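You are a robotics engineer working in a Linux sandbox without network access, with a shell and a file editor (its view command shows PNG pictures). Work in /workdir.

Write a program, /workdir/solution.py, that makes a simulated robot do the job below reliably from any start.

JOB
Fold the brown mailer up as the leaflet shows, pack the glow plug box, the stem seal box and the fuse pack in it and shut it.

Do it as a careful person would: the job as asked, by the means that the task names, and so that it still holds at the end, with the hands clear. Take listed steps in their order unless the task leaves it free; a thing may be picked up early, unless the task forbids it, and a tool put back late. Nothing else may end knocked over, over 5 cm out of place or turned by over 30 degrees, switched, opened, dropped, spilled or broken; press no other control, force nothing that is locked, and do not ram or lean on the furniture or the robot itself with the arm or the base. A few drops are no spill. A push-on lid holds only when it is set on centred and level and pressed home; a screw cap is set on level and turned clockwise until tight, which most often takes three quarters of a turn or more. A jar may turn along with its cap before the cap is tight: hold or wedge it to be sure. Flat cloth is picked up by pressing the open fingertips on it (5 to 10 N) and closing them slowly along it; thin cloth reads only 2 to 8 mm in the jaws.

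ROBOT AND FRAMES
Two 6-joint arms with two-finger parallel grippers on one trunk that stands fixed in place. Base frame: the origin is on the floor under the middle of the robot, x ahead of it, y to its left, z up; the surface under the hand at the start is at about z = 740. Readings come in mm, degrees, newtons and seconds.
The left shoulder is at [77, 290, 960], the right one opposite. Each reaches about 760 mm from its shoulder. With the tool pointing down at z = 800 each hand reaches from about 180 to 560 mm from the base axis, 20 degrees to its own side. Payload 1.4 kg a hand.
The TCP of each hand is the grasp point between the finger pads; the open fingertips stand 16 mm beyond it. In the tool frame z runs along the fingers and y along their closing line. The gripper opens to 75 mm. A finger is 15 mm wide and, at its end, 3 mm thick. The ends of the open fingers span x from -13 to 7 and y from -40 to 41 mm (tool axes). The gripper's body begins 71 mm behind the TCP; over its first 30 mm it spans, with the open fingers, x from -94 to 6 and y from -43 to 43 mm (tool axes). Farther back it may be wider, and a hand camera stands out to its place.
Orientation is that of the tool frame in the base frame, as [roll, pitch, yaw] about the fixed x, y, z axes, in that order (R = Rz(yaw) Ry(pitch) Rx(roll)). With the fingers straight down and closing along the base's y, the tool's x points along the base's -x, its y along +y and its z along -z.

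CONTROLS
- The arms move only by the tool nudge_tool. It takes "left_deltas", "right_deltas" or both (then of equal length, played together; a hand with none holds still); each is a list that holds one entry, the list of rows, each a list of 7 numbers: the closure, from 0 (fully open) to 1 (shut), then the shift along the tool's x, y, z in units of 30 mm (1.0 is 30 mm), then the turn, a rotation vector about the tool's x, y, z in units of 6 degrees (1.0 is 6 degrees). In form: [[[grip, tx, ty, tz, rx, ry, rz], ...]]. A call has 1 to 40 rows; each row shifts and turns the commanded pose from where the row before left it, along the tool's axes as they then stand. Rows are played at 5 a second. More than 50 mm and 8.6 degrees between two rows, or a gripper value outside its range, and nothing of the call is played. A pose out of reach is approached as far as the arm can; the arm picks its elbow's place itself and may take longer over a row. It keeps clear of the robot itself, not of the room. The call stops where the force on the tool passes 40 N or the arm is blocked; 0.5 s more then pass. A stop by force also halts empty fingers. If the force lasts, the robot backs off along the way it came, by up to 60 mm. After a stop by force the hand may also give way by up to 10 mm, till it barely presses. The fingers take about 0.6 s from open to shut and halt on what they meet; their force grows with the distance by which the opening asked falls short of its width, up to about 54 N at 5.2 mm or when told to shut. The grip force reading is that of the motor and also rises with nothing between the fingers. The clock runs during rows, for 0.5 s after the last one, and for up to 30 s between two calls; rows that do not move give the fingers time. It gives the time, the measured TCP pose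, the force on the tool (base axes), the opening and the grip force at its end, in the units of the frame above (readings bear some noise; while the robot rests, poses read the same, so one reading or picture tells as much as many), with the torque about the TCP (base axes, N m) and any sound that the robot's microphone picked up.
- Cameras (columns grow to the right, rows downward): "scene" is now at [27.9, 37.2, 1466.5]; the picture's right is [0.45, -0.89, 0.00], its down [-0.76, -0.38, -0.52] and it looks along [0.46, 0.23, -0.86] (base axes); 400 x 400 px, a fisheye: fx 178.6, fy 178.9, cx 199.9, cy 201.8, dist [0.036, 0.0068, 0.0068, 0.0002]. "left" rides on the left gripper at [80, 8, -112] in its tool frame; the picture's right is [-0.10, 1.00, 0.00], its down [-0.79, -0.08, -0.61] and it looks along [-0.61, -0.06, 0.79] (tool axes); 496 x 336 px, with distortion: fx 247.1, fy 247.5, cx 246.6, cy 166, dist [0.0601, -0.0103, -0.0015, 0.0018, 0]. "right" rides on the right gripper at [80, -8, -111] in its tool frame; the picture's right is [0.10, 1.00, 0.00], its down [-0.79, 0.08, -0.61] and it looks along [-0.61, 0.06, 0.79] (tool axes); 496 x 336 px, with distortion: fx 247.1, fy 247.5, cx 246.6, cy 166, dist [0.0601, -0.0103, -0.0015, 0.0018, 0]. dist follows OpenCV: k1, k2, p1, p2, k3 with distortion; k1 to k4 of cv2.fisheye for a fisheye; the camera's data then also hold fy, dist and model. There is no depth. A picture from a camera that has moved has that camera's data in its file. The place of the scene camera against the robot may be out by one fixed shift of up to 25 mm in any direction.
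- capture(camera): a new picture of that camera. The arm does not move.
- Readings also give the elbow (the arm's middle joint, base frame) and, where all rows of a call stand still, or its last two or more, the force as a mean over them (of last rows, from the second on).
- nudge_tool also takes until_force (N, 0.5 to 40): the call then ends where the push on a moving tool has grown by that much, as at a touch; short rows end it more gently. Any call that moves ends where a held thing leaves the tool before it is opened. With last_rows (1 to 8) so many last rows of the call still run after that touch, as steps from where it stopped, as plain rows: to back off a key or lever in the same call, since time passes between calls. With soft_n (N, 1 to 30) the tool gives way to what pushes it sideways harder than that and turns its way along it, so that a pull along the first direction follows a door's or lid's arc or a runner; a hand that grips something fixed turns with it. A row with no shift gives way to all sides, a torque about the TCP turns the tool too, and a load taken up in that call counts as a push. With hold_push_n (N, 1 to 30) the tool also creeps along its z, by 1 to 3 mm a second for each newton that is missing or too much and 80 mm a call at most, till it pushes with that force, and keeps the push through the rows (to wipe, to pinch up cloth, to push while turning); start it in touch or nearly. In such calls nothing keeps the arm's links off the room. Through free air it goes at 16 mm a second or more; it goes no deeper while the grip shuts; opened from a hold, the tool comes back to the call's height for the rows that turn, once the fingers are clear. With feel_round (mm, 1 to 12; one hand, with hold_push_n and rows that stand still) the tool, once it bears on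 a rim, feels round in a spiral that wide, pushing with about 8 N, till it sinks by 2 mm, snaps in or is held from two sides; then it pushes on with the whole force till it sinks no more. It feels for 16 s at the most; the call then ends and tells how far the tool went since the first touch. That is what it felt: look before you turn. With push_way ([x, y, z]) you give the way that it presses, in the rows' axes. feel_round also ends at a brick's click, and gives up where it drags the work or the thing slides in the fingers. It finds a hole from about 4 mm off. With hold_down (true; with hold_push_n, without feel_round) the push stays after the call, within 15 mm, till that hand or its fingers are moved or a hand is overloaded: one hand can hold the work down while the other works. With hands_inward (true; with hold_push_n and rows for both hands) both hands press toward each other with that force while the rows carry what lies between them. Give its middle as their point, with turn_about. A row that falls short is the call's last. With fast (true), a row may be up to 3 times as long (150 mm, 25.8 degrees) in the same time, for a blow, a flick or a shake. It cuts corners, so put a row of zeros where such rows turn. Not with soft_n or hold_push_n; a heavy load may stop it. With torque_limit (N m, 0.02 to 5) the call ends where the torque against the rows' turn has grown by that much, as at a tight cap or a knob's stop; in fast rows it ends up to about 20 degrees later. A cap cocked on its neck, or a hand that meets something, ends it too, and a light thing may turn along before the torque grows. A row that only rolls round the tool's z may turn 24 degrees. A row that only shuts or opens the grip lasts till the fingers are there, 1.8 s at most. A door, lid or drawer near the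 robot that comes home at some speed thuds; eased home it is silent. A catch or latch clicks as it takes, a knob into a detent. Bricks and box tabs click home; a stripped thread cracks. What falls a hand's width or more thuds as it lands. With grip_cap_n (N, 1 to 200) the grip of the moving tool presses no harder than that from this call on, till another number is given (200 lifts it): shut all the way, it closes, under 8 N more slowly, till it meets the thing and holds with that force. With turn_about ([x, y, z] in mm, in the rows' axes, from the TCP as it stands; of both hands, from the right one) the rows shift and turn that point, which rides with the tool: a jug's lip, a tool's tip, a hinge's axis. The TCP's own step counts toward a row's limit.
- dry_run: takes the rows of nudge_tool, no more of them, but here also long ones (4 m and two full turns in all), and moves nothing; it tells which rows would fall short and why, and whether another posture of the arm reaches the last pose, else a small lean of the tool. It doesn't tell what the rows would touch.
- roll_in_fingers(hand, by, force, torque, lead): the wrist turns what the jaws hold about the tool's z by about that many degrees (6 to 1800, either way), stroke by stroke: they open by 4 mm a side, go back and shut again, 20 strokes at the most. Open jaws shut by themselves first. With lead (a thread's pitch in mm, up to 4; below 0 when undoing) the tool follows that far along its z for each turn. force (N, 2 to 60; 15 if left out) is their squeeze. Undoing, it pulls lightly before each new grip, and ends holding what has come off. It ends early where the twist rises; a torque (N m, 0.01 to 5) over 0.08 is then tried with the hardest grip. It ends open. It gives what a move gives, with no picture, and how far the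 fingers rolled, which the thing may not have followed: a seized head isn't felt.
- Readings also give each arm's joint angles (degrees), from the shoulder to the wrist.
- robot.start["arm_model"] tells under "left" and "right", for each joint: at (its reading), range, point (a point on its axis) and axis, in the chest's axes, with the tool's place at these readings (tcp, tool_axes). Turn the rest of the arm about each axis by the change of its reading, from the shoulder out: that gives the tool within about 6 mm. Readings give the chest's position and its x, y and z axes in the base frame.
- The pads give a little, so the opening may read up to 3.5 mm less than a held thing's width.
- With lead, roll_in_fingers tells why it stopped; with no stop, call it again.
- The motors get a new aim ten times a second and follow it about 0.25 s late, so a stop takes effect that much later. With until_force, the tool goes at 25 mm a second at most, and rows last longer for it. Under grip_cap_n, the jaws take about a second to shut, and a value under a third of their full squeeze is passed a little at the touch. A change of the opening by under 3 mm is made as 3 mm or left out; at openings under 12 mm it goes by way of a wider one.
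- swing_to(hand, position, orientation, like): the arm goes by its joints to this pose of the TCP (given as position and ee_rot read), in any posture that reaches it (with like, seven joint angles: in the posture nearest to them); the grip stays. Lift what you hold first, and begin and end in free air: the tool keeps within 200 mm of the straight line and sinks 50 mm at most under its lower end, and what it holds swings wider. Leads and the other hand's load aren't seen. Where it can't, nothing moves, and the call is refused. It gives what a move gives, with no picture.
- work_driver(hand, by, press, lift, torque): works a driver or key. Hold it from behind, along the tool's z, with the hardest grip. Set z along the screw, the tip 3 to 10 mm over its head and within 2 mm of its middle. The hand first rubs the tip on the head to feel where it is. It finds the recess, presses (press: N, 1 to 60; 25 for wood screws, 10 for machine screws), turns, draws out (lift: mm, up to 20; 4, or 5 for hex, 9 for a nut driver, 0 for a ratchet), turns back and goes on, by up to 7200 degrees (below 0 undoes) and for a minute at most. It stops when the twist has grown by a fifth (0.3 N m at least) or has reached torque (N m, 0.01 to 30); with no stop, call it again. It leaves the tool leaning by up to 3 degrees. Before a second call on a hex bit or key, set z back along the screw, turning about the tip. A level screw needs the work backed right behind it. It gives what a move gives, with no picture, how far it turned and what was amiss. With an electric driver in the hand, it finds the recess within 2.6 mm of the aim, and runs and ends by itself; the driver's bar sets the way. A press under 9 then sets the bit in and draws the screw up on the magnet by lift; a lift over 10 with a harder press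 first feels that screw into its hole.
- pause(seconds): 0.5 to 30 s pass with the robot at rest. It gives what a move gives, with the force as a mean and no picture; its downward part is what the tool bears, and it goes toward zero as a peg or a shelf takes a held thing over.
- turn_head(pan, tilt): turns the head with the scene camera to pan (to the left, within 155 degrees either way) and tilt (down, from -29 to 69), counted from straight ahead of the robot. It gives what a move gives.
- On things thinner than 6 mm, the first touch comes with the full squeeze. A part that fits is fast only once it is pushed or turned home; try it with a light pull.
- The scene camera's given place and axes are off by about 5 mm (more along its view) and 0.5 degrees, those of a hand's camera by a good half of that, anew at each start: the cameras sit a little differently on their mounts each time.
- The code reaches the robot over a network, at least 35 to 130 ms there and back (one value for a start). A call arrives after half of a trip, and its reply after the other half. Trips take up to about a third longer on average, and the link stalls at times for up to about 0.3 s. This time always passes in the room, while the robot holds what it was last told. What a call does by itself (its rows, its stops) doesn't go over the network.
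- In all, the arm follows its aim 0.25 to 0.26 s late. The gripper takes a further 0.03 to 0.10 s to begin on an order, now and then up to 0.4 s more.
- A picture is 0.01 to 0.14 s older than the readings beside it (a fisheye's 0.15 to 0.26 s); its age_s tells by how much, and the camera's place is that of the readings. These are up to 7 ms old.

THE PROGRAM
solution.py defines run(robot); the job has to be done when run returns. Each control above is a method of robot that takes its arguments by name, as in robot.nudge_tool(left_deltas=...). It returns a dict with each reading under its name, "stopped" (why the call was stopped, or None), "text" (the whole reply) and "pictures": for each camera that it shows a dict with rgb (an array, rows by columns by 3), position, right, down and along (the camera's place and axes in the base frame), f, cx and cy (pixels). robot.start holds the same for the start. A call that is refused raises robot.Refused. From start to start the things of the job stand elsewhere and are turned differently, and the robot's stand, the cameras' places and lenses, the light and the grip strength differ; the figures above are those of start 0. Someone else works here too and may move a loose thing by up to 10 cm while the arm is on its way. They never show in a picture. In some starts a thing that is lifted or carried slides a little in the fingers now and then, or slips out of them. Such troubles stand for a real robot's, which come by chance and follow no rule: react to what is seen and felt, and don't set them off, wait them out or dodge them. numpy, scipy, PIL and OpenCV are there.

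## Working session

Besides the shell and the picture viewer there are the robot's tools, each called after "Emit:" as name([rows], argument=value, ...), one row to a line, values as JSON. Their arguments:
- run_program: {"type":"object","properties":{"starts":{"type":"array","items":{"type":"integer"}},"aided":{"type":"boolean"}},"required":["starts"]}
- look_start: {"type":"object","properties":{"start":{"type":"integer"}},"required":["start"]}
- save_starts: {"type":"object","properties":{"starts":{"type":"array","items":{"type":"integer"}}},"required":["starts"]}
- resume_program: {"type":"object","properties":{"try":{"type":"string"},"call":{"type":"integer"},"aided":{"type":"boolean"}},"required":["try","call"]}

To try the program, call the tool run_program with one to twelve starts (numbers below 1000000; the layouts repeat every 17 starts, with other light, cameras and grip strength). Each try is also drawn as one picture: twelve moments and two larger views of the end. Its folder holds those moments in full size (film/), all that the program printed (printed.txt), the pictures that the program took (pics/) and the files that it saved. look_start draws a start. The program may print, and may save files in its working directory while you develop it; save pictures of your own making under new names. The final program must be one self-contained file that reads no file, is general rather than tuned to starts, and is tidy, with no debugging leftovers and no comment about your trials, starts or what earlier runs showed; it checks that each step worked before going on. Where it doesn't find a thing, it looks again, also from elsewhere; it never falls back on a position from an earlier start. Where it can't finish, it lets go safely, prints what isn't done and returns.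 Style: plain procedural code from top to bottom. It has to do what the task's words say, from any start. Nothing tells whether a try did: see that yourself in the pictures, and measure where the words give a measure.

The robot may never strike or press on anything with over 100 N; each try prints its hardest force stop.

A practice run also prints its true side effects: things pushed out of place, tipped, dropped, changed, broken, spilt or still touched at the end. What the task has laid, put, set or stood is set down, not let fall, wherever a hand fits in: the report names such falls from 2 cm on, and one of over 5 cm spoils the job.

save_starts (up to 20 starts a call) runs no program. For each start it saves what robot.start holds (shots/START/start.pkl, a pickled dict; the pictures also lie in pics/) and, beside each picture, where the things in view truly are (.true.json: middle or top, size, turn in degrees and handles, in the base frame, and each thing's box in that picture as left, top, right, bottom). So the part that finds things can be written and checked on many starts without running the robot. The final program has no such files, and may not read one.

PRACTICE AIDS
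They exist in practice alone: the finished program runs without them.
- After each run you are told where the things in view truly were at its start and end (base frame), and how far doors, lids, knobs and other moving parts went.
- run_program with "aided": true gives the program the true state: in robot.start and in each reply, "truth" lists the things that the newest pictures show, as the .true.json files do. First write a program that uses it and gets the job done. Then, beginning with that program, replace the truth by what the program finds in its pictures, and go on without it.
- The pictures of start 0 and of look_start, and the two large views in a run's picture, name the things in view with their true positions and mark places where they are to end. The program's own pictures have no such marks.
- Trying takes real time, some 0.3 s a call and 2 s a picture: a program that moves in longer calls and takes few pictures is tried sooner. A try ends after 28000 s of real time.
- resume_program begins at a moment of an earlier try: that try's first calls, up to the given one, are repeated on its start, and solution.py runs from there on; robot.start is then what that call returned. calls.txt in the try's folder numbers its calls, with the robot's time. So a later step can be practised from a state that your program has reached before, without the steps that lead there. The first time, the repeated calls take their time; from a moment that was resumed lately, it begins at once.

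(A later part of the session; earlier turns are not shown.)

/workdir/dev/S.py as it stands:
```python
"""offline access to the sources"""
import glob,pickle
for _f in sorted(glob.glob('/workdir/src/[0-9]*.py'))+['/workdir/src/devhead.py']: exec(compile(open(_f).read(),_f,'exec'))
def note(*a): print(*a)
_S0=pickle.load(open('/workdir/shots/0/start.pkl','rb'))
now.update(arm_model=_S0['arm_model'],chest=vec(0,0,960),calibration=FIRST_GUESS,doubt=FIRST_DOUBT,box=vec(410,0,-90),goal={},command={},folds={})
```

```bash
cd /workdir && cat src/40_walls.py src/50_sides.py
```

```text
# ---------------------------------------------------------------- front and back wall

FRONT_AT_REST = 74


def finger(point, toward, tool, opening, push=(0, 0, 0)):
    """A waypoint that puts one finger's tip at a point: the finger that lies toward a direction."""
    across = tool[:, 1] * np.sign(tool[:, 1] @ toward)
    return pose(point - across * opening / 2, tool, opening, push)


def leaning(side, lean, slant=Y):
    """Tool axes for fingers that point down and by so many degrees inward from their own side."""
    return aim((-side * sin(lean), 0, -cos(lean)), slant)


def backed_off(side, distance, opening=None):
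    """The hand's last waypoint, drawn back along the fingers."""
    tip, tool, last_opening, _ = now["goal"][side]
    return tip - distance * tool[:, 2], tool, last_opening if opening is None else opening, np.zeros(3)


def peel_ear(side, y, lean):
    """Lift a flat ear by friction on its edge while the other hand holds the blank."""
    out, length, opening, tool = side * X, 57, 30, leaning(side, lean)
    edge, spot, holder = vec(side * 157, y, 0), vec(-side * 10, y, 0), leaning(-side, 20)
    move({side: finger(edge + 8 * out + 45 * Z, out, tool, opening), -side: pose(spot + 45 * Z, holder, 0)})
    move({side: finger(edge + 8 * out + 5 * Z, out, tool, opening), -side: pose(spot + 8 * Z, holder, 0)},
         step=15, rest=1)
    move({side: finger(edge + 8 * out, out, tool, opening), -side: pose(spot + 3 * Z, holder, 0, 3 * out - 17 * Z)},
         step=3, rest=1)
    bear_down(side, 9, 12)
    outer_finger = np.sign(tool[:, 1] @ out) * opening / 2 * Y
    edge[2] = tip_of(side, outer_finger)[2]
    move({side: [finger(edge + 8 * out, out, tool, opening, -3 * Z),
                 finger(edge, out, tool, opening, -10 * out - 3.5 * Z)]}, step=2, rest=1)
    note("edge", edge, tip_of(side, outer_finger))  #dev
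    hinge = vec(tip_of(side, outer_finger)[0], y, edge[2]) - length * out
    sweep = [hinge + length * (out * cos(angle) + Z * sin(angle)) for angle in range(0, 49, 4)]
    move({side: [finger(point, out, tool, opening, -10 * out) for point in sweep]}, step=4, rest=2)
    move({side: [finger(sweep[-1] + 4 * out + 4 * Z, out, tool, opening),
                 finger(sweep[-1] + 35 * out + 10 * Z, out, tool, opening)]}, step=8)


def ear_grip(side, wall, wall_angle, ear_angle, skew, slant, radius=30):
    """Fingertip place and tool axes for pinching an ear, at these angles of the wall and the ear."""
    way = 1 if wall == "back" else -1
    axes, shift = panel_frames({wall: wall_angle, (wall + " ear", side): ear_angle})[wall + " ear", side]
    tool = aim(axes @ (-side * cos(skew), -way * sin(skew), 0), axes @ Y * way * slant)
    return axes @ (side * (99.8 + radius), way * 112, 1.5) + shift, tool


def pinch_lifted_ear(side, wall, skew, slant):
    """Slide one finger under an ear that stands ajar and pinch it."""
    out, opening = side * X, 56
    tip, tool = ear_grip(side, wall, 0, 45, skew, slant)
    steep = ear_grip(side, wall, 0, 45, 21, slant)[1]
    under = tool[:, 1] * np.sign(tool[:, 1] @ out)
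    move({side: [finger(vec(side * x, tip[1], z), out, steep, opening) for x, z in [(195, 35), (178, 15), (166, 13)]]},
         step=12, turn=6, rest=1)
    low = 9 + np.clip(lag_of(side)[2], -4, 4)
    move({side: [finger(vec(side * x, tip[1], low), out, steep, opening) for x in (162, 140)]}, step=6)
    move({side: [finger(tip + 6 * under, out, steep, 30), finger(tip + 3 * under, out, steep, 12), pose(tip, tool, 12)]},
         step=5, turn=5)
    set_jaws(side, 0, 4)
    return has_card(side)


def swing_wall(side, wall, stations, skew, slant, radius=30):
    """Turn a wall by its pinched ear. Each station gives the wall's angle, the ear's and the mailer's place."""
    path = []
    for a, b in zip(stations, stations[1:]):
        for wall_angle, ear_angle, *place in np.linspace(a, b, 5)[1:]:
            now["box"] = vec(*place)
            path.append(pose(*ear_grip(side, wall, wall_angle, ear_angle, skew, slant, radius), 0))
    move({side: path}, step=12, turn=4, rest=2)
    now["folds"].update({wall: wall_angle - 6, (wall + " ear", side): ear_angle})


def withdraw(side, by):
    """Move a hand clear of the mailer, then to its parking place."""
    move({side: shifted(side, by)}, step=20)
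    travel({side: parked(side)})


def let_go(side):
    move({side: backed_off(side, 0, 36)}, rest=3)
    move({side: shifted(side, (side * 60, 0, 10))}, step=20)
    withdraw(side, (side * 40, -30, 50))


def take_flat_ear(wall, place, skew, slant):
    """Slide the mailer to a place, peel a wall's right ear off the table and pinch it."""
    for lean in (10, 13, 8, 11, 15):
        slide_mailer([place])
        peel_ear(1, 97 if wall == "back" else -97, lean)
        if pinch_lifted_ear(1, wall, skew, slant):
            withdraw(-1, (-45, 0, 70))
            return
        note("RETRY peel")  #dev
        set_jaws(1, 30)
        withdraw(1, (50, 0, 40))
        withdraw(-1, (-45, 0, 70))
        locate({})
    raise GiveUp(f"the {wall} wall could not be lifted")


def hand_over_back_wall():
    """Take the half raised back wall by its left ear too, and let go of the right one."""
    for _ in range(3):
        measure([take_view(0)], {"back": 10, ("back ear", 1): 10})
        tip, tool = ear_grip(-1, "back", now["folds"]["back"], 0, 52, -1, 24)
        travel({-1: pose(tip + vec(-90, 0, 40), tool, 40)})
        measure([take_view(0), take_view(-1)], {"back": 5, ("back ear", 1): 5}, (5, 5, 2), (12, 8, 5, 4, 3))
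        tip, tool = ear_grip(-1, "back", now["folds"]["back"], 0, 52, -1, 24)
        move({-1: [pose(tip - 55 * X, tool, 40), pose(tip, tool, 40)]}, step=12, rest=1)
        set_jaws(-1, 0, 4)
        if has_card(-1):
            set_jaws(1, 36)
            move({1: backed_off(1, 60)}, step=20)
            travel({1: parked(1)})
            return
        note("RETRY handover")  #dev
        let_go(-1)
    raise GiveUp("the back wall could not be handed over")


def fold_back_wall():
    """Raise the back wall and hold it overbent for a while, so that it stays nearly upright."""
    take_flat_ear("back", WORKPLACE, 21, 1)
    first, middle, last = now["box"].copy(), vec(370, 0, -87), vec(400, 0, -86)
    swing_wall(1, "back", [(0, 45, *first), (40, 42, *(first + middle) / 2), (78, 38, *middle)], 21, 1)
    hand_over_back_wall()
    first = now["box"].copy()
    swing_wall(-1, "back", [(now["folds"]["back"], 0, *first), (105, 0, *(first + last) / 2), (136, 0, *last)], 52, -1, 24)
    wait(20)
    swing_wall(-1, "back", [(136, 0, *last), (105, 0, *last), (82, 0, *last)], 52, -1, 24)
    let_go(-1)
    locate({"back": 10, ("back ear", 1): 15})


def fold_front_wall():
    """Raise the front wall in the same way."""
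    take_flat_ear("front", vec(470, 0, -79), 39, -1)
    first, last = now["box"].copy(), vec(370, 0, -90)
    swing_wall(1, "front", [(0, 45, *first), (30, 36, *first), (65, 14, *(first + last) / 2), (100, 0, *last),
                            (131, -6, *last)], 39, -1)
    wait(20)
    swing_wall(1, "front", [(131, -6, *last), (105, 0, *last), (80, 3, *last)], 39, -1)
    let_go(1)
    now["folds"]["front"] = FRONT_AT_REST
    locate({"back": 5})


# ---------------------------------------------------------------- ears and side walls

NEAR_PLACE, FAR_PLACE = vec(375, 0, -90), vec(414, 8, -93)


def front_grip(side, angle, along, lean, clear=0.0):
    """Fingertip place and tool axes for pinching the front wall's top edge on one side of its middle."""
    axes, shift = panel_frames({"front": angle})["front"]
    tool = aim(axes @ (-side * sin(lean), cos(lean), 0), -side * X)
    return axes @ (side * along, -114, 1.5) + shift - clear * tool[:, 2], tool


def view_from_side(side):
    """A picture of the mailer from a hand that stands beside it."""
    travel({side: pose((side * 235, 0, 130), leaning(side, 8, -side * X + 0.15 * -Y), 75)})
    return take_view(side)


def look_closely(doubts):
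    """Measure the mailer's place, and the folds in doubts, from the head and from both sides."""
    views = [locate({})] + [view_from_side(side) for side in HANDS]
    measure(views, doubts, (8, 8, 3), (18, 12, 8, 5, 4, 3))
    return views


def release_front(side):
    move({side: backed_off(side, 0, 46)}, rest=3)
    move({side: backed_off(side, 50)}, step=15)
    withdraw(side, (side * 60, 0, 60))
    now["folds"]["front"] = 88 if ("inner", 1) in now["folds"] else FRONT_AT_REST


def hold_front(side, place, along=70, lean=28):
    """Pinch the front wall, set it upright and slide the mailer to a place. That grip holds the whole mailer."""
    for off in (0, -12, 10):
        angle = now["folds"]["front"] + off
        tip, tool = front_grip(side, angle, along, lean, 45)
        travel({side: pose(tip + vec(side * 80, 0, 70), tool, 50)})
        move({side: [pose(tip, tool, 50), pose(*front_grip(side, angle, along, lean), 50)]}, step=12, rest=1)
        set_jaws(side, 0, 4)
        if has_card(side):
            now["box"], now["folds"]["front"] = place.copy(), 88
            move({side: pose(*front_grip(side, 90, along, lean), 0)}, step=8, turn=3, rest=2)
            measure([take_view(0)], {"back": 5}, (6, 6, 2), (12, 8, 5, 4, 3))
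            return
        note("RETRY hold")  #dev
        release_front(side)
        locate({"back": 5})
    raise GiveUp("the front wall could not be held")


def ear_pusher(side, wall, angle, wall_angle):
    """A waypoint with the shut fingers against the outside of an ear that stands at this angle."""
    way = 1 if wall == "back" else -1
    tip = on_panel((wall + " ear", side), (side * 145, way * 91.5, -4.5), {wall: wall_angle, (wall + " ear", side): angle})
    if wall == "front":
        return pose(tip, leaning(side, 36, -side * X), 0)
    swing = np.interp(angle, (20, 90, 150), (4, 30, 46))
    tail = cos(swing) * side * X - sin(swing) * Y
    return pose(tip, aim(-sin(47) * tail - cos(47) * Z, cos(swing) * Y + sin(swing) * side * X), 0)


def fold_ear(side, wall):
    """Sweep an ear inward, far enough that it springs back to square."""
    upright = now["folds"][wall]
    start = ear_pusher(side, wall, -24 if wall == "front" else -34, upright)
    travel({side: beside(start, (side * 110, -10, 70))})
    move({side: [beside(start, (side * 45, 0, 10)), start]}, step=20)
    move({side: [ear_pusher(side, wall, angle, upright) for angle in range(-10, 100, 12)]}, step=6, rest=1)
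    yielded = upright if wall == "front" else upright - 8
    move({side: [ear_pusher(side, wall, angle, yielded) for angle in range(114, 175, 12)]}, step=6, rest=3)
    move({side: [ear_pusher(side, wall, angle, upright) for angle in range(150, 50, -15)]}, step=10)
    now["folds"][wall + " ear", side] = 84
    move({side: shifted(side, (side * 80, 0, 50))}, step=20)
    view_from_side(side)  #dev
    travel({side: parked(side)})


def side_tool(side, lean):
    """Tool axes that shut across a side wall, lean out to that side, and keep clear of the lid."""
    axes = rot(-side * lean * -Y) @ rot(22 * X)
    return aim(axes @ -Z, axes @ Y)


def inner_wall_point(side, outer, curl, depth=44):
    """A point on the outside of the inner side wall, when the side is raised and curled so far."""
    return on_panel(("inner", side), (side * (183 + depth), -8, 0),
                    {("outer", side): outer, ("top", side): curl / 2, ("inner", side): curl / 2})


def scoop_side(side):
    """Tilt the mailer by the held front wall and get a finger under the side that hangs free."""
    low, held = side_tool(side, 58), now["goal"][-side]
    tilted = held[0] + 15 * Z, rot(box_frame()[1] @ (-5 * side * Y)) @ held[1], *held[2:]
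    travel({side: pose((side * 290, -8, 90), low, 0)})
    move({side: pose((side * 275, -8, 16), low, 0), -side: tilted}, step=20, rest=2)
    move({side: pose((side * 225, -8, 16), low, 0)}, step=12)
    move({side: pose(inner_wall_point(side, 15, 10), low, 0), -side: held}, step=8)


def raise_side(side):
    """Bend a side up to the ears, so that it stays half raised."""
    path = [pose(inner_wall_point(side, outer, 10), side_tool(side, lean), 0)
            for outer, lean in [(30, 58), (45, 56), (60, 54), (75, 52), (90, 52)]]
    move({side: path + path[-2::-1]}, step=10)
    now["folds"]["outer", side] = 45
    move({side: shifted(side, (side * 50, 0, 0))}, step=20)
    withdraw(side, (side * 20, 0, 70))


def ear_clamp(side, back, height=0.0, push=(0, 0, 0), roll=0.0):
    """A waypoint with the open fingers' slanted sides across the top edges of both ears of a side."""
    tool = rot(-roll * X) @ aim((-side * cos(40), 0, -sin(40)), -Z)
    edge = on_panel(("back ear", side), (side * 123, 130.7, 1.5), {"back": back, ("back ear", side): 88})
    return pose(edge - rot(-roll * X) @ (40 * Y) + height * Z + tool @ (18, 0, 18), tool, 75, push)


def clamp_ears(side):
    """Draw the back wall upright by its ear and keep both walls so by pressing on their ears."""
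    back = now["folds"]["back"]
    above = ear_clamp(side, back, 30, roll=4)
    travel({side: beside(above, (side * 90, -20, 50))})
    move({side: [above, ear_clamp(side, back, 8, roll=4)]}, step=15, rest=1)
    move({side: ear_clamp(side, back, 0, (0, -6, -11), 4)}, step=3, rest=1)
    move({side: [ear_clamp(side, angle, 0, (0, -4, -12), 4) for angle in np.linspace(back, 94, 6)]}, step=4, rest=1)
    wanted, angle = tip_of(side)[1] + 11, 87
    for _ in range(5):
        move({side: ear_clamp(side, angle, 0, -12 * Z, 4)}, step=3, rest=1)
        short = wanted - tip_of(side)[1]
        if short < 1:
            break
        angle -= short / 1.5
    move({side: ear_clamp(side, angle, 0, -12 * Z)}, step=3, rest=1)
    now["folds"]["back"] = 88


def cupped(side, curl, height, push):
    """A waypoint with one fingertip on the curled inner wall and the other against the outer wall."""
    inner, outer = inner_wall_point(side, 90, curl, 42), vec(side * 104.5, -8, height)
    span = inner - outer
    lean = np.degrees(np.arctan2(span[2], abs(span[0])))
    return pose((inner + outer) / 2, side_tool(side, lean), np.linalg.norm(span), -side * push * X)


def roll_side(side):
    """With a finger under a side, raise it, roll its inner half over the ears and press the tabs home."""
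    path = [finger(inner_wall_point(side, outer, curl), -side * X, side_tool(side, lean), opening)
            for outer, curl, lean, opening in [(25, 17, 58, 0), (40, 24, 58, 0), (55, 30, 55, 0), (70, 30, 52, 15),
                                               (85, 30, 52, 35), (90, 45, 52, 55)]]
    move({side: path}, step=8, rest=1)
    path = [cupped(side, curl, height, 2) for curl, height in
            [(60, 55), (75, 52), (90, 50), (105, 47), (120, 43), (135, 38), (150, 33)]]
    move({side: path}, step=4, rest=1)
    now["folds"].update({"front": 88, ("outer", side): 90, ("top", side): 90, ("inner", side): 90})


def pinch_under_palm(side, force, opening):
    """With the fingers astride a side, bear on its top and pinch it once."""
    bear_down(side, force)
    set_jaws(side, opening, 4)
    set_jaws(side, 15, 2)


def seat_tabs(side):
    """Squeeze a rolled side flat, bear on its top with the palm and pinch it till its tabs click home."""
    level, palm, middle, heard = side_tool(side, -2), rot(35 * X) @ aim(-Z, Y), side * 99.7, now["clicks"]
    move({side: [pose((side * 86, -8, 26), level, 36), pose((side * 85, -8, 12), level, 39)]}, step=4, rest=1)
    move({side: [pose((side * (105 - opening / 2), -8, 12), level, opening) for opening in (33, 27, 21, 15)]}, step=2)
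    move({side: pose((middle, -8, 12), level, 0)}, step=3, rest=4)
    now["box"][:2] += box_frame()[1][:2, 0] * (tip_of(side)[0] - middle)
    move({side: pose((middle, -8, 12), level, 22)}, rest=2)
    move({side: [pose((middle, -4, 24), level, 22), pose((middle, 18, 28), palm, 22), pose((middle, 18, 18), palm, 15)]},
         step=6, turn=4, rest=1)
    for force, opening in [(force, opening) for force in (9, 13, 9, 17) for opening in (8, 9, 6, 0)]:
        pinch_under_palm(side, force, opening)
        if now["clicks"] > heard:
            break
    for _ in range(2):
        pinch_under_palm(side, 18, 0)
    move({side: pose((middle, 18, 24), palm, 30)}, step=5, rest=1)
    move({side: backed_off(side, 75)}, step=15)
    withdraw(side, (side * 80, 0, 30))
    return now["clicks"] > heard


def fold_ears(side):
    hold_front(-side, NEAR_PLACE)
    fold_ear(side, "front")
    measure([take_view(0)], {"back": 10})
    fold_ear(side, "back")


def fold_sides():
    fold_ears(-1)
    release_front(1)
    locate({"back": 10})
    fold_ears(1)
    scoop_side(1)
    raise_side(1)
    release_front(-1)
    locate({"back": 10, ("outer", 1): 10})
    need("ears", Lfe=(75, 105), Lbe=(75, 105), Rfe=(75, 105), Rbe=(75, 105))  #dev
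def fold_sides2():  #dev
    hold_front(1, NEAR_PLACE, 50, 15)
    clamp_ears(-1)
    release_front(1)
    low = side_tool(1, 58)
    travel({1: pose((290, -8, 90), low, 0)})
    move({1: [pose((280, -8, 28), low, 0), pose((225, -8, 28), low, 0)]}, step=15)
    roll_side(1)
    seat_tabs(1)
    move({-1: shifted(-1, (-12, -8, 24))}, step=10)
    withdraw(-1, (-80, -15, 40))
    locate({"back": 5})
    need("first side", Ri=(85, 95), Ro=(87, 93))  #dev
def fold_sides3():  #dev
    hold_front(1, FAR_PLACE, 58, 22)
    scoop_side(-1)
    roll_side(-1)
    seat_tabs(-1)
    release_front(1)
    locate({"back": 5})
```

```bash
cd /workdir && cat src/60_pack.py src/70_lid.py && cat dev/sum.sh dev/lg.sh dev/seat.py dev/tall.py && python3 dev/seat.py '062*'
```

```text
# ---------------------------------------------------------------- packing

def berth_of(name, side):
    """A carton's place in the mailer, turned so that the wrist stays on its own side."""
    x, y, turn = BERTHS[name][0]
    origin, axes = box_frame()
    return vec(*(origin + axes @ (x, y, 0))[:2], now["box"][2] + (turn or 90 + 90 * side))


def pack(name):
    _, level, tilt, lean = BERTHS[name]
    for _ in range(5):
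        place, grip = where_is(name), (tilt, 0)
        side = hand_for(place)
        berth = berth_of(name, side)
        outside = berth + box_frame()[1] @ (side * 240, -15, 0)
        done = pick_up(side, name, handier_way(side, place, grip), grip)
        if done:
            way, grip = turning_way(side, outside, grip, 45), (tilt, -side * lean)
            way += [at_carton(stop, grip, 108, 0) for stop in (outside, berth)]
            done = set_down(side, name, berth, grip, level, way)
            move({side: at_carton(outside, grip, 130, 75)}, step=25)
        travel({side: parked(side)})
        locate({})
        if done:
            return
    raise GiveUp(f"the {name} could not be put in")


# ---------------------------------------------------------------- wings, tuck flap and lid

def lid_tool(side, lid):
    """Tool axes that shut across the lid and reach it from one side and from its free end."""
    axes = panel_frames({**now["folds"], "lid": lid})["lid"][0]
    return aim(axes @ (-side * cos(34), -sin(34), 0), axes @ -Y)


def lid_grip(side, lid, across, opening, clear=0.0):
    """A waypoint with the fingers astride the lid, so far from its middle line."""
    tool = lid_tool(side, lid)
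    return pose(on_panel("lid", (side * across, 214, 2), {**now["folds"], "lid": lid}) - clear * tool[:, 2], tool, opening)


def wing_pusher(side, lid, angle, opening=60):
    """A waypoint with the front finger against the outside of a wing that stands at this angle."""
    folds = {**now["folds"], "lid": lid, ("wing", side): angle}
    point = on_panel(("wing", side), (side * 127, 214, -3), folds)
    tool = rot(-side * np.interp(angle, (0, 100), (9, 0)) * Z) @ lid_tool(side, lid)
    return finger(point, panel_frames(folds)["lid"][0] @ Z, tool, opening)


def leave_lid(side, lid):
    set_jaws(side, 50)
    move({side: [lid_grip(side, lid, 110, 50, 30), lid_grip(side, lid, 170, 50, 40)]}, step=15)


def pinch_lid(side, lid):
    """Hold the upright lid, and with it the mailer, from over a wing that is still flat."""
    for _ in range(3):
        look_closely({"lid": 3})
        upright = now["folds"]["lid"] + 2
        travel({side: lid_grip(side, upright, 170, 66, 60)})
        move({side: [lid_grip(side, upright, 110, 66, 30), lid_grip(side, upright, 77, 66)]}, step=15, rest=1)
        set_jaws(side, 0, 4)
        if has_card(side):
            move({side: lid_grip(side, lid, 77, 0)}, step=5, rest=1)
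            now["folds"]["lid"] = lid
            return
        note("RETRY lid")  #dev
        leave_lid(side, upright)
    raise GiveUp("the lid could not be held")


def sweep_wing(side, lid, last):
    """From behind a flat wing, sweep it forward and round."""
    start = wing_pusher(side, lid, -42)
    travel({side: beside(start, (side * 90, 0, 40))})
    move({side: start}, step=20)
    move({side: [wing_pusher(side, lid, angle) for angle in np.linspace(-10, last, 10)]}, step=6, rest=1)
    now["folds"]["wing", side] = last


def tuck_pusher(side, lid, tuck, depth=45, clear=0.0):
    """A waypoint with the shut fingers against the outside of the tuck flap."""
    point = on_panel("tuck", (side * 30, 254 + depth, -4 - clear), {**now["folds"], "lid": lid, "tuck": tuck})
    forward = np.interp(lid + tuck, (70, 160), (15, 48))
    return pose(point, aim((-side * 0.5, sin(forward), -cos(forward)), -side * X), 0)


def lid_presser(side, lid, clear=0.0):
    """A waypoint with the shut fingers on top of the lid, near its front edge."""
    point = on_panel("lid", (side * 15, 232, -3 - clear), {**now["folds"], "lid": lid})
    return pose(point, aim((-side * 0.5, sin(15), -cos(15)), -side * X), 0)


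def fold_wings(lead):
    """Fold both wings and bring the lid down till they are between the side walls. One hand keeps hold of it."""
    free, lid = -lead, 7
    now["folds"]["back"] = 90
    pinch_lid(free, lid)
    sweep_wing(lead, lid, 130)
    move({lead: [lid_grip(lead, lid, 63, opening) for opening in (52, 44, 36, 28, 20)]})
    set_jaws(lead, 0, 4)
    if not 4 < opening_of(lead) < 10:
        raise GiveUp("the lid's wing could not be folded")
    now["folds"]["wing", lead] = 178
    leave_lid(free, lid)
    sweep_wing(free, lid, 112)
    lids = np.linspace(lid, 48, 9)
    move({lead: [lid_grip(lead, angle, 63, 0) for angle in lids], free: [wing_pusher(free, angle, 112) for angle in lids]},
         step=6, turn=4, rest=1)
    now["folds"].update({"lid": 48, ("wing", free): 90})
    move({free: shifted(free, (free * 45, 0, 5))}, step=8)
    move({free: shifted(free, (free * 60, 0, 40))}, step=20)


def tuck_in(lead):
    """Bend the tuck flap down and lower the lid till the flap is inside the front wall."""
    free = -lead
    above = tuck_pusher(free, 48, 0, clear=30)
    travel({free: beside(above, (free * 110, 0, 20))})
    move({free: above}, step=20)
    move({free: [tuck_pusher(free, 48, tuck) for tuck in range(0, 146, 12)]}, step=6, turn=5, rest=1)
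    stations = [(52, 146, 47), (56, 146, 47), (60, 144, 47), (64, 140, 46), (68, 134, 43)]
    for station in stations:
        move({lead: lid_grip(lead, station[0], 63, 0), free: tuck_pusher(free, *station)}, step=4, rest=1)
    now["folds"].update(lid=68, tuck=104)
    move({free: [tuck_pusher(free, 68, 115, 32), tuck_pusher(free, 68, 100, 22, 15)]}, step=5)


def press_lid(lead):
    """Take the lid over from the hand that leads it and press it home."""
    free = -lead
    move({free: [shifted(free, 55 * Z), lid_presser(free, 68, 20), lid_presser(free, 68, 1)]}, step=10, rest=1)
    mark("tucked")  #dev
    set_jaws(lead, 20)
    move({lead: [lid_grip(lead, 68, 100, 20), lid_grip(lead, 68, 125, 20, 20)]}, step=6, rest=1)
    now["folds"]["wing", lead] = 90
    withdraw(lead, (lead * 60, 0, 40))
    move({free: [lid_presser(free, lid) for lid in range(70, 91, 5)]}, step=4, rest=1)
    bear_down(free, 12, 12)
    set_jaws(free, 0)
    move({free: shifted(free, 40 * Z)}, step=5, rest=2)
    now["folds"].update(lid=90, tuck=90)
    move({free: shifted(free, (free * 80, 0, 30))}, step=20)
    look_closely({})
    for side in HANDS:  #dev
        travel({side: pose((side * 20, -10, 130), leaning(side, 0, -side * X - 0.3 * Y), 75)}); take_view(side); note("peek", parts()); travel({side: parked(side)})  #dev
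#!/bin/bash
n=${1:-$(ls -d /workdir/runs/*/ | sort -V | tail -1 | xargs basename | cut -d_ -f1)}
for d in $(ls -d /workdir/runs/${n}_*/ | sort -V); do s=${d##*start}; s=${s%/}
echo "## $(basename $d) L$((s%17)): $(grep MARK $d/log.txt | sed -E 's/=== MARK (.*) t ([0-9]+).*/\1@\2/' | tail -${2:-1} | tr '\n' ' ') $(grep -c ^park $d/log.txt) parks $(grep -E "RETRY|^moved" $d/log.txt | cut -c1-60| tr '\n' ' ')"
grep -E '!!' $d/log.txt | sed -E 's/^([0-9]+ [a-z_]+).*!! /\1 /; s/out of reach, approached as far as the arm can//; s/\(1 is at the shoulder\)//' | cut -c1-130 | head -4; grep -E "Error" $d/printed.txt | tail -1
done
#!/bin/bash
# lg.sh RUN_startS from to : log lines between two robot times
awk -v a=$2 -v b=$3 '{if ($1 ~ /^[0-9]+$/) t=$1; if (t>=a && t<=b) print}' /workdir/runs/$1/log.txt | sed -E -e 's/\.0\b//g; s/\. / /g; s/\.\]/]/g; s/  */ /g; s/\[ /[/g; s/ \]/]/g; s/-0\b/0/g; s/np.float64//g' | cut -c1-260
import glob,re,sys
for d in sorted(glob.glob('/workdir/runs/'+sys.argv[1])):
    st={};out=[];cur=None;cl=[]
    for l in open(d+'/log.txt'):
        st.update(re.findall(r' (\w+)=(-?\d+)',l));w=l.split()
        if len(w)<3: continue
        if w[1]=='clamp_ears':
            m=re.search(r'l\[([^\]]*)\] e\[([^\]]*)\]',l);cl.append(f"{st.get('B')}@{m[1].split()[1].rstrip('.')}")
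        if w[1]=='seat_tabs' and cur is None and ' o3' in l or w[1]=='seat_tabs' and cur is None and ' o4' in l and 0: 
            if not out or float(w[0])-out[-1]['end']>15: cur=dict(n=0,side=w[2][0],B=[],F=[],end=0,click='-');out.append(cur)
        if cur is not None:
            if w[1] in('pinch_unde','seat_tabs','move','bear_down') or not w[0].isdigit():
                if w[0].isdigit(): cur['end']=float(w[0])
                if cur['click']=='-':
                    cur['B'].append(int(st['B']));cur['F'].append(int(st['F']));cur['n']+=w[1]=='pinch_unde'
                    if 'click' in l: cur['click']='CLICK'
            else: cur=None
    if out: print(d[-13:],'clamp',*cl[1:],*[f"| {o['side']} {o['click']} n={o['n']//2} B={min(o['B'])}..{max(o['B'])} F={min(o['F'])}..{max(o['F'])}" for o in out])
import fake,S,sys
from fake import *
def sl(r): now['box']=r[-1].copy()
S.slide_mailer=sl
start(WORKPLACE)
for s in HANDS: survey_views(s)
fold_back_wall();now['folds'].update({'back':68,('back ear',1):0,('back ear',-1):0});fold_front_wall();now['folds'].update({'front':75,('front ear',1):0});now['box']=vec(float(sys.argv[1]),0,-91)
fold_sides();now['folds']['back']=55;fold_sides2();fold_sides3();fold_wings(-1);tuck_in(-1);press_lid(-1)
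062_start1735 clamp 52@39 92@-13 84@-0 86@-3 | r CLICK n=1 B=86..86 F=87..88 | l CLICK n=1 B=88..88 F=89..90
062_start1737 clamp 51@43 92@-9 86@0 84@3 86@1 | r - n=18 B=83..85 F=90..91
062_start1738 clamp 52@44 92@-6 83@6 83@5 | r - n=18 B=82..84 F=89..91
062_start1742 clamp 51@45 92@-6 85@4 87@2 | r - n=18 B=83..84 F=91..91 | l - n=18 B=74..82 F=82..85
062_start1746 clamp 54@38 92@-10 88@-2 85@2 87@-1 | r CLICK n=3 B=85..86 F=89..90 | l CLICK n=0 B=88..89 F=90..90
062_start1748 clamp 52@42 92@-10 85@1 86@-1 | r CLICK n=7 B=86..86 F=90..90 | l CLICK n=1 B=88..89 F=90..90
062_start1749 clamp 51@44 91@-7 84@4 84@3 | r - n=18 B=83..84 F=90..91
062_start1750 clamp 54@39 92@-11 87@-1 86@-1 86@-1 84@2 86@-2 | r - n=0 B=87..87 F=88..88 | l CLICK n=0 B=88..89 F=90..90
```

```bash
cd /workdir && cp -r src bak/src_062 && grep -n "MARK" runs/062_start1738/log.txt | cut -c1-200 && t=$(grep "MARK ears" runs/062_start1738/log.txt | sed -E 's/.* t ([0-9]+).*/\1/') && dev/lg.sh 062_start1738 $t $((t+95)) | head -60
```

```text
155:=== MARK placed t 335.9 (363,-4,-100) own [ 361.   -4. -100.]
189:=== MARK back t 446.2 (405,-4,-85) B=74 Rbe=12 own [406.  -4. -85.]
216:=== MARK front t 541.8 (370,2,-91) B=69 Rbe=12 Rfe=7 F=74 own [368.   1. -91.]
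258:=== MARK ears t 723.1 (382,1,-90) Lbe=90 Lfe=87 B=55 Rbe=92 Ro=38 Rfe=87 F=74 own [381.   0. -90.]
324:=== MARK first side t 904.9 (384,8,-89) Lbe=90 Lfe=81 B=74 Rbe=89 Ri=66 Ro=51 Rfe=87 Rt=42 F=74 own [386.   6. -88.]
731 hold_front r[55 -78 54] e[5 -2 2] F[-1 1 -1] o50 
733 hold_front r[54 -77 54] e[4 -1 2] F[-3 2 -3] o3 box(381,1,-90) F=73
735 hold_front r[51 -56 58] e[1 5 4] F[-3 3 0] o3 box(383,3,-90 z1 t1) F=87
measured [381.9 1.5 -90.2] {'back': 54} 191 of 351
742 clamp_ears l[-75 45 83] e[0 1 -1] F[0 3 -2] o75 box(382,3,-90 z1 t1)
744 clamp_ears l[-77 44 71] e[-2 0 -5] F[0 -2 -10] o75 B=52 Lbe=92
748 clamp_ears l[-76 -6 72] e[0 0 -2] F[3 0 -14] o75 box(381,3,-90) B=92 F=88 Lbe=98 Lw=-7 lid=-4
749 clamp_ears l[-75 6 74] e[0 4 -3] F[2 3 -14] o75 B=83 Lbe=99 Lw=-1 lid=-2
750 clamp_ears l[-75 5 73] e[0 3 -1] F[2 -2 -13] o75 box(382,2,-90) Lbe=97 Lfe=89
752 release_fr r[53 -65 56] e[1 3 2] F[0 0 -1] o46 F=89
753 release_fr r[66 -66 101] e[1 2 -1] F[1 0 2] o46 B=82
765 fold_sides r[225 -12 29] e[0 -4 1] F[-2 -1 3] o0 
771 roll_side r[86 -10 98] e[-2 -2 6] F[-4 5 -5] o55 Rfe=90 Ri=14 Ro=90 Rt=24
775 roll_side r[85 -2 42] e[-4 6 5] F[-3 3 -5] o30 box(383,6,-90) Lbe=102 Lfe=93 lid=-1 Ri=71 Rt=77
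778 seat_tabs r[82 -4 18] e[-3 4 6] F[1 0 -3] o39 F=90 Rbe=90 Ri=80 Ro=89 Rt=75
780 seat_tabs r[95 -4 14] e[-3 4 2] F[3 -3 -1] o13 B=83 F=89 Ri=108 Ro=90 Rt=69
782 seat_tabs r[96 -3 15] e[-3 5 3] F[2 -1 0] o8 Lbe=103 Ri=112 Rt=68
783 seat_tabs r[97 -5 14] e[-2 3 2] F[0 -1 1] o22 Ri=107 Rt=66
785 seat_tabs r[98 13 19] e[-2 -5 1] F[0 1 -2] o15 F=90 Ri=108 Rt=67
791 pinch_unde r[100 17 15] e[0 -1 3] F[-4 7 -10] o9 Lbe=104 Ri=110 Rt=70
792 pinch_unde r[98 18 15] e[-2 0 3] F[0 2 -11] o15 F=89 Ri=104 Rt=71
794 pinch_unde r[99 18 15] e[-1 0 3] F[-4 5 -11] o10 box(384,6,-90) Rbe=91 Rfe=91 Ri=110 Rt=69
796 pinch_unde r[97 18 16] e[-2 0 4] F[2 0 0] o15 Rbe=90 Rfe=90 Ri=106
799 pinch_unde r[99 17 14] e[-1 -1 5] F[-5 6 -16] o9 Ri=110 Rt=70
802 pinch_unde r[97 19 16] e[-2 1 7] F[1 1 -1] o15 Ri=107 Rt=69
804 pinch_unde r[98 18 14] e[-1 0 7] F[-3 4 -20] o8 box(384,7,-90) Lbe=105 Lfe=94 Ri=110 Rt=70
806 pinch_unde r[96 19 16] e[-3 1 9] F[1 -1 -1] o16 F=90 Ri=107 Rt=68
809 pinch_unde r[98 19 13] e[-2 1 9] F[-8 9 -28] o11 Rbe=91 Rfe=91 Ri=109 Rt=69
812 pinch_unde r[97 20 16] e[-3 2 12] F[1 1 -1] o15 Rbe=90 Rfe=90 Ri=107 Rt=68
814 pinch_unde r[98 18 10] e[-2 0 9] F[-6 8 -32] o12 Rbe=91 Rfe=91 Ri=108 Rt=69
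817 pinch_unde r[96 21 16] e[-3 3 15] F[0 0 -3] o16 Rbe=90 Rfe=90 Ri=107 Rt=68
```

```bash
cd /workdir && for s in 1737 1738 1742 1749 1735 1746 1748 1750; do echo -n "$s: "; grep -n "pause" runs/062_start$s/calls.txt | cut -c1-60 | tr '\n' '|'; echo; grep MARK runs/062_start$s/log.txt | sed -E 's/=== MARK (.*) t ([0-9.]+).*/\1@\2/' | tr '\n' ' '; echo; done
```

```text
1737: 262:262 392.5 s pause|290:290 472.1 s pause|298:298 486.1 s pause|327:327 566.1 s pause|335:335 579.7 s pause|403:403 759.9 s pause|487:487 910.3 s pause|
placed@392.5 back@486.1 front@579.7 ears@759.9 first side@910.3 
1738: 216:216 335.9 s pause|255:255 431.8 s pause|263:263 446.2 s pause|293:293 528.1 s pause|301:301 541.8 s pause|369:369 723.1 s pause|465:465 904.9 s pause|
placed@335.9 back@446.2 front@541.8 ears@723.1 first side@904.9 
1742: 222:222 308.6 s pause|249:249 386.4 s pause|257:257 400.6 s pause|285:285 479.7 s pause|293:293 493.6 s pause|361:361 675.3 s pause|459:459 856.6 s pause|551:551 1012.4 s pause|679:679 1184.2 s pause|
placed@308.6 back@400.6 front@493.6 ears@675.3 first side@856.6 sides@1012.4 packed@1184.2 
1749: 217:217 298.2 s pause|244:244 375.3 s pause|252:252 389.0 s pause|279:279 465.8 s pause|287:287 479.2 s pause|355:355 657.7 s pause|458:458 843.0 s pause|
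placed@298.2 back@389.0 front@479.2 ears@657.7 first side@843.0 
1735: 143:143 220.9 s pause|173:173 302.4 s pause|181:181 316.4 s pause|220:220 411.6 s pause|228:228 425.2 s pause|296:296 607.5 s pause|347:347 708.0 s pause|390:390 789.6 s pause|
placed@220.9 back@316.4 front@425.2 ears@607.5 first side@708.0 sides@789.6 
1746: 210:210 362.1 s pause|238:238 441.8 s pause|246:246 456.4 s pause|285:285 553.3 s pause|293:293 567.1 s pause|361:361 750.8 s pause|423:423 873.6 s pause|467:467 958.6 s pause|604:604 1145.6 s pause|628:628 1209.9 s pause|639:639 1238.3 s pause|665:665 1287.4 s pause|
placed@362.1 back@456.4 front@567.1 ears@750.8 first side@873.6 sides@958.6 packed@1145.6 wings@1209.9 tucked@1238.3 shut@1287.4 
1748: 261:261 361.6 s pause|289:289 441.3 s pause|297:297 455.4 s pause|326:326 536.1 s pause|334:334 550.0 s pause|402:402 730.7 s pause|461:461 844.4 s pause|504:504 927.1 s pause|638:638 1106.9 s pause|662:662 1169.8 s pause|673:673 1198.3 s pause|699:699 1246.1 s pause|
placed@361.6 back@455.4 front@550.0 ears@730.7 first side@844.4 sides@927.1 packed@1106.9 wings@1169.8 tucked@1198.3 shut@1246.1 
1750: 144:144 205.5 s pause|171:171 282.6 s pause|179:179 296.2 s pause|206:206 373.9 s pause|214:214 387.6 s pause|282:282 567.0 s pause|337:337 671.0 s pause|378:378 747.1 s pause|510:510 919.4 s pause|534:534 982.1 s pause|545:545 1009.9 s pause|573:573 1059.1 s pause|
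placed@205.5 back@296.2 front@387.6 ears@567.0 first side@671.0 sides@747.1 packed@919.4 wings@982.1 tucked@1009.9 shut@1059.1 
```

```bash
cd /workdir && dev/lg.sh 062_start1738 817 905 | cut -c1-200 | tail -32; echo; dev/lg.sh 062_start1748 790 845 | cut -c1-170 | head -36
```

```text
832 pinch_unde r[97 23 17] e[1 1 9] F[1 0 0] o15 Ri=107 Rt=68
835 pinch_unde r[97 22 15] e[1 1 9] F[-5 6 -26] o10 Rbe=91 Rfe=91 Ri=109 Rt=69
838 pinch_unde r[96 23 17] e[0 2 12] F[0 0 -2] o16 Rbe=90 Rfe=90 Ri=107 Rt=68
840 pinch_unde r[96 22 13] e[0 1 9] F[-9 11 -31] o14 Rbe=91 Rfe=92 Ri=106 Rt=70
843 pinch_unde r[95 24 18] e[-1 2 14] F[-1 1 -1] o16 Rbe=90 Rfe=90 Ri=107 Rt=68
846 pinch_unde r[97 22 12] e[1 1 10] F[-9 9 -30] o10 Rbe=91 Rfe=91 Ri=110 Rt=69
849 pinch_unde r[96 25 18] e[0 3 16] F[1 0 -1] o15 Lbe=105 Rbe=90 Rfe=90 Ri=107 Rt=68
850 bear_down r[96 25 16] e[0 4 17] F[-3 5 -12] o15 Lbe=104 Rbe=91 Ri=105 Rt=70 !! stopped in row 2 (right hand): the force on the tool passed its limit at 44 N (the readings are from after the stop);
851 move l[-71 9 71] e[1 7 -3] F[3 -4 -14] o75 Lbe=105 Lfe=95
853 pinch_unde r[96 25 17] e[0 0 0] F[-2 2 -12] o9 box(385,8,-89) Lbe=107 Lfe=96 Rbe=90 Ri=111 Rt=69
855 pinch_unde r[96 26 18] e[0 1 2] F[0 1 -1] o15 Ri=108 Rt=68
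858 pinch_unde r[96 26 16] e[1 1 3] F[-5 5 -21] o10 Rbe=91 Rfe=91 Ri=110 Rt=69
860 pinch_unde r[96 27 18] e[0 2 4] F[0 1 -2] o15 Rbe=90 Rfe=90 Ri=107
863 pinch_unde r[97 26 15] e[1 1 5] F[-9 12 -30] o11 Rbe=91 Rfe=91 Ri=109
866 pinch_unde r[96 28 18] e[0 2 8] F[1 0 -1] o15 Rbe=90 Rfe=90 Ri=108 Rt=68
868 pinch_unde r[98 26 12] e[2 1 4] F[-8 11 -33] o10 Rbe=91 Rfe=91 Ri=109 Rt=69
871 pinch_unde r[96 28 18] e[0 3 11] F[2 -1 -1] o15 Lbe=108 Rbe=90 Rfe=90 Ri=107
872 bear_down r[95 29 17] e[0 4 13] F[-4 6 -15] o15 Lbe=107 Ri=106 Rt=70 !! stopped in row 2 (right hand): the force on the tool passed its limit at 45 N (the readings are from after the stop); the co
873 move l[-71 9 71] e[1 7 -3] F[2 -4 -13] o75 
876 pinch_unde r[96 29 17] e[1 0 1] F[-2 2 -17] o9 box(385,9,-89) Lbe=109 Ri=111 Rt=69
878 pinch_unde r[95 30 19] e[0 1 2] F[1 0 -1] o15 Ri=107 Rt=68
881 pinch_unde r[96 30 17] e[0 1 3] F[-3 6 -23] o8 B=84 Lbe=110 Lfe=97 Lw=-2 Ri=110 Rt=70
884 pinch_unde r[95 32 19] e[-1 3 6] F[1 0 -2] o14 B=83 Rt=69
886 pinch_unde r[96 31 15] e[1 2 5] F[-8 10 -29] o9 box(386,9,-88) B=84 Rt=70
889 pinch_unde r[95 34 20] e[-1 5 9] F[1 0 -1] o15 B=83 F=91 Ri=108 Rt=68
891 seat_tabs r[97 22 22] e[-3 4 -2] F[0 -2 3] o30 Ri=104
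892 seat_tabs r[96 -21 83] e[-3 4 -3] F[2 -2 1] o30 box(384,8,-89) Lfe=98 Rbe=89 Rfe=88 Ri=67 Ro=64 Rt=43
898 fold_sides l[-85 -4 92] e[-2 2 -6] F[0 -3 2] o75 B=74 F=74 Lbe=90 Lfe=81 Rfe=87 Ri=66
measured [385.8 5.5 -88.4] {'back': 76} 186 of 233
=== MARK first side t 904.9 (384,8,-89) Lbe=90 Lfe=81 B=74 Rbe=89 Ri=66 Ro=51 Rfe=87 Rt=42 F=74 own [386 6 -88]
!!! FAILED first side Ri 66
!!! GAVE UP first side

790 seat_tabs r[98 -9 12] e[-2 -1 0] F[-2 2 -1] o22 Rt=69
792 seat_tabs r[99 16 18] e[-1 -2 0] F[0 0 -2] o15 box(393,9,-87) Lfe=105
797 pinch_unde r[99 16 16] e[-1 -2 2] F[0 3 -9] o10 Lfe=106 Ri=109 Rt=71
799 pinch_unde r[98 16 17] e[-2 -2 3] F[-1 1 -2] o15 Rt=69
802 pinch_unde r[98 16 15] e[-1 -2 3] F[-7 8 -20] o10 box(393,10,-87) Rbe=91 Rfe=91 Ri=110
803 pinch_unde r[97 17 15] e[-3 -1 3] F[-3 5 -18] o15 Rbe=90 Rfe=90 Ri=109 Rt=70
805 pinch_unde r[99 17 15] e[-1 -1 4] F[-1 2 -18] o9 Ri=110
807 pinch_unde r[97 18 16] e[-3 0 4] F[-2 5 -17] o15 Ri=109
808 pinch_unde r[99 18 16] e[-1 0 4] F[-5 8 -17] o9 Ri=112 Rt=68
810 pinch_unde r[97 19 16] e[-2 1 4] F[-2 6 -16] o15 Ri=109 Rt=70
811 pinch_unde r[98 19 16] e[-2 1 4] F[-4 5 -15] o10 Rbe=91 Ri=110 Rt=69
813 pinch_unde r[97 19 16] e[-3 1 4] F[-2 5 -17] o15 Rbe=90 Ri=109 Rt=70
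815 pinch_unde r[98 19 16] e[-2 1 4] F[-2 2 -16] o11 Rbe=91 Rfe=91 Ri=110 Rt=69
817 pinch_unde r[97 19 17] e[-3 1 6] F[0 1 0] o15 Rbe=90 Rfe=90 Ri=108 Rt=70
820 pinch_unde r[99 20 15] e[-1 2 6] F[-5 10 -24] o9 Ri=109 Rt=71
822 pinch_unde r[97 21 14] e[-3 3 5] F[-1 6 -16] o15 Ri=92 Rt=88 heard: click, click
824 pinch_unde r[99 20 14] e[-1 2 6] F[-2 5 -17] o9 Ri=90 Rt=90
826 pinch_unde r[96 21 14] e[-3 3 6] F[-2 5 -18] o15 Ri=89
827 pinch_unde r[98 22 15] e[-1 4 7] F[-1 2 -3] o9 box(394,10,-87) Lbe=116 Rt=91 !! stopped in row 1 (right hand): the force on the tool passed its limit at 40 N (the rea
828 move l[-66 5 73] e[1 3 -1] F[2 -1 -14] o75 B=87 Lbe=111 Lfe=104 Ri=90 Rt=90
829 pinch_unde r[97 22 16] e[-1 1 0] F[-2 3 -4] o15 
830 seat_tabs r[101 17 21] e[1 -1 -3] F[-1 0 2] o30 
832 seat_tabs r[97 -23 84] e[-3 2 -1] F[2 -2 0] o30 
838 fold_sides l[-81 -3 90] e[-2 3 -8] F[-1 -2 2] o75 box(393,10,-87) B=88 Lbe=89 Lfe=88
measured [392.5 6.7 -88.6] {'back': 88} 38 of 47
=== MARK first side t 844.4 (393,10,-87) F=90 Lfe=88 B=88 Lbe=89 Rbe=90 Rfe=90 Ro=90 Rt=90 Ri=90 own [392 7 -89]
```

```bash
cd /workdir && dev/sum.sh 062 | cut -c1-170; grep -l "^moved" runs/06*/log.txt; grep -c "short by" runs/06*/log.txt | grep -v ":0"; cat dev/fake.py | head -60
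```

```text
## 062_start1735 L1: sides@789  1 parks moved [418.4   8.2 -93.7] [438.4 140.2 -27.7] moved [438.5 144.8 -27.2] [450.5 172.8   2.8] 
659 roll_side stopped in row 16 (right hand): LEFT
666 seat_tabs stopped in row 8 (right hand): LEFT
743 seat_tabs stopped in row 8 (left hand): LEFT
813 set_down right hand : row 2 (row 2: the arm is stretched; short by 12.0 mm and 0.0 degrees)
## 062_start1737 L3: first side@910  2 parks moved [436. -80.  17.] [432. -64.  25.] moved [ 436. -160.   -3.] [ 444. -144.    5.] moved [ 436. -200.  -23.] [ 444. -188. 
817 seat_tabs stopped in row 8 (right hand): LEFT
!!! FAILED first side Ri 64
!!! GAVE UP first side
## 062_start1738 L4: first side@904  1 parks moved [456. -80.   7.] [472. -88.  15.] moved [416. -80. -33.] [432. -84. -23.] 
819 bear_down stopped in row 2 (right hand): the force on the tool passed its limit at 41 N (the readings are from after the stop)
850 bear_down stopped in row 2 (right hand): the force on the tool passed its limit at 44 N (the readings are from after the stop)
872 bear_down stopped in row 2 (right hand): the force on the tool passed its limit at 45 N (the readings are from after the stop)
!!! FAILED first side Ri 66
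## 062_start1742 L8: packed@1184  3 parks moved [415.6 -13.1 -92.7] [459.6  -9.1 -94.7] 
732 seat_tabs stopped in row 6 (right hand): LEFT
748 pinch_unde stopped in row 3 (right hand): LEFT
786 pinch_unde stopped in row 4 (right hand): LEFT
787 move stopped in row 3 (right hand): LEFT
## 062_start1746 L12: shut@1287  2 parks moved [ 356.  160. -113.] [ 376.  184. -119.] 
809 seat_tabs stopped in row 8 (right hand): LEFT
848 bear_down stopped in row 2 (right hand): the force on the tool passed its limit at 42 N (the readings are from after the stop)
904 roll_side stopped in row 17 (left hand): LEFT
909 seat_tabs stopped in row 6 (left hand): LEFT
## 062_start1748 L14: shut@1246  4 parks moved [422.6  12.  -94.4] [438.6  16.  -90.4] 
204 set_down stopped in row 6 (right hand): LEFT
827 pinch_unde stopped in row 1 (right hand): the force on the tool passed its limit at 40 N (the readings are from after the stop
878 seat_tabs stopped in row 7 (left hand): LEFT
## 062_start1749 L15: first side@843  3 parks 
709 roll_side stopped in row 17 (right hand): LEFT
716 seat_tabs stopped in row 8 (right hand): LEFT
752 bear_down stopped in row 2 (right hand): the force on the tool passed its limit at 45 N (the readings are from after the stop)
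771 pinch_unde stopped in row 1 (right hand): the force on the tool passed its limit at 40 N (the readings are from after the stop
## 062_start1750 L16: shut@1059  1 parks 
621 roll_side stopped in row 17 (right hand): LEFT
628 seat_tabs stopped in row 8 (right hand): LEFT
705 seat_tabs stopped in row 6 (left hand): LEFT
runs/060_start1707/log.txt
runs/060_start1709/log.txt
runs/060_start1710/log.txt
runs/061_start1719/log.txt
runs/061_start1720/log.txt
runs/061_start1722/log.txt
runs/061_start1724/log.txt
runs/061_start1727/log.txt
runs/061_start1728/log.txt
runs/062_start1735/log.txt
runs/062_start1737/log.txt
runs/062_start1738/log.txt
runs/062_start1742/log.txt
runs/062_start1746/log.txt
runs/062_start1748/log.txt
runs/061_start1719/log.txt:3
runs/061_start1724/log.txt:3
runs/061_start1727/log.txt:1
runs/062_start1735/log.txt:14
runs/062_start1742/log.txt:2
"""fake robot: checks joint margins, table clearance, panel hits and hand gaps of every move"""
from chk import *
import sys,types
CL={}
def _cloud(o,side):
    k=(round(o/3)*3,side)
    if k not in CL: CL[k]=cloud(*k)
    return CL[k]
VERB=dict(all=False)
def _state(side,g,q):
    tip,T,o,_=g;q=arm_angles(side,tip-T@TIP,T,q);c=arm_chain(side,q)
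    mg=np.minimum(q-LIM[:,0],LIM[:,1]-q);m=mg.min() if np.linalg.norm(c[0]-tip+T@TIP)<2 else -99
    P,lab=_cloud(o,side);ax,pt=c[2][4],c[3][4];u=unit(np.cross(ax,(.3,.5,.8)));v=np.cross(ax,u)
    Mo=np.array([pt+ax*a+30*(u*cos(b)+v*sin(b)) for a in (0,22,45) for b in range(0,360,30)])
    return q,m,int(mg.argmin()),np.vstack([P@T.T+tip,Mo]),np.r_[lab,[5]*len(Mo)]
def move(paths,step=30.,turn=7.,rest=0,**k):
    goals=fine_steps(paths,max(step,10),max(turn,5));f=sys._getframe(1)
    if f.f_code.co_name=='travel': f=f.f_back
    M={s:(99,0) for s in paths};Zc={s:999 for s in paths};H={s:{} for s in paths};G=999;XB={s:999 for s in paths};LF={s:(999,0) for s in paths}
    for i in range(len(next(iter(goals.values())))):
        for s in paths:
            q,m,j,P,lab=_state(s,goals[s][i],now['command'][s][2]);now['goal'][s]=goals[s][i];now['command'][s]=(0,0,q);now['P'][s]=P
            M[s]=min(M[s],(round(m),j));far=lab%10>0;Zc[s]=min(Zc[s],round(P[far,2].min()-TABLE))
            near=(np.abs(P[:,1])<440)&(P[:,2]<865)
            if near.any(): XB[s]=min(XB[s],round(P[near,0].min()))
            B=to_box(P)
            pts=arm_chain(s,q)[3];A=np.linspace(pts[2],pts[3],12)
            for Q,r,tag in((P,0,None),(A,40,'forearm')):
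                u=(Q-(568,115,740))@rot(30*Y);d=np.linalg.norm(np.c_[np.maximum(-u[:,0],0),np.maximum(-u[:,1],0),np.maximum(u[:,2]-300,0)],axis=1)-r+np.minimum(-u[:,0],0)*(u[:,1]>0)
                LF[s]=min(LF[s],(round(d.min()),tag or LABEL[lab[d.argmin()]]))
            for n,(R,t) in panel_frames(now['folds']).items():
                if abs(R[2,2])>.99 and t[2]<1 and now['folds'].get(n,0)==0 and abs(on_panel(n,(*PANELS[n][3][1],0),now['folds'])[2])<5: continue
                Q=(B[far]-t)@R;d=np.hypot(sample(SD[n],Q[:,:2]+500),np.maximum(np.abs(Q[:,2]-1.5)-1.5,0));a=d.argmin()
                nm=(n if isinstance(n,str) else n[0]+'-+'[n[1]>0])
                if d[a]<H[s].get(nm,(7,))[0]: H[s][nm]=(round(float(d[a])),LABEL[lab[far][a]])
        if len(now['P'])==2: G=min(G,round(cKDTree(now['P'][1][::3]).query(now['P'][-1][::3])[0].min()))
    out=''
    for s in paths:
        w=(f" m{M[s][0]}j{M[s][1]}" if M[s][0]<10 else '')+(f" z{Zc[s]}" if Zc[s]<12 else '')+(f" x{XB[s]}" if XB[s]<165 else '')+(f" LEAF{LF[s]}" if LF[s][0]<25 else '')+''.join(f" {n}:{v[0]}{v[1]}" for n,v in H[s].items())
        if w: out+=' '+HANDS[s][0]+w
    if G<50: out+=f' gap{G}'
    if out or VERB['all']: print(f"{f.f_code.co_name}:{f.f_lineno}",out)
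    return True
def tip_of(side,offset=(0,0,0)): g=now['goal'][side];return to_box(g[0]+g[1]@vec(*offset))
def opening_of(side): return 6.
LABEL[5]='motor'
def take_view(s): return None
def measure(*a,**k): return 1.
def locate(*a,**k): now['folds'].setdefault('lid',0)
def need(*a,**k): print('--',a)
def parts(): return ''
def mark(n): print('--',n)
def note(*a): pass
def wait(s): pass
def start(box,folds={}):
    now["reading"]={"right_moment":np.zeros(3)}
    now["clicks"]=type("C",(int,),{"__gt__":lambda a,b:True})(1)
    now.update(box=vec(*box),folds=dict(folds),P={})
    for s in HANDS:
        now['goal'][s]=parked(s);g=now['goal'][s];now['command'][s]=(0,0,arm_angles(s,g[0]-g[1]@TIP,g[1]))
```

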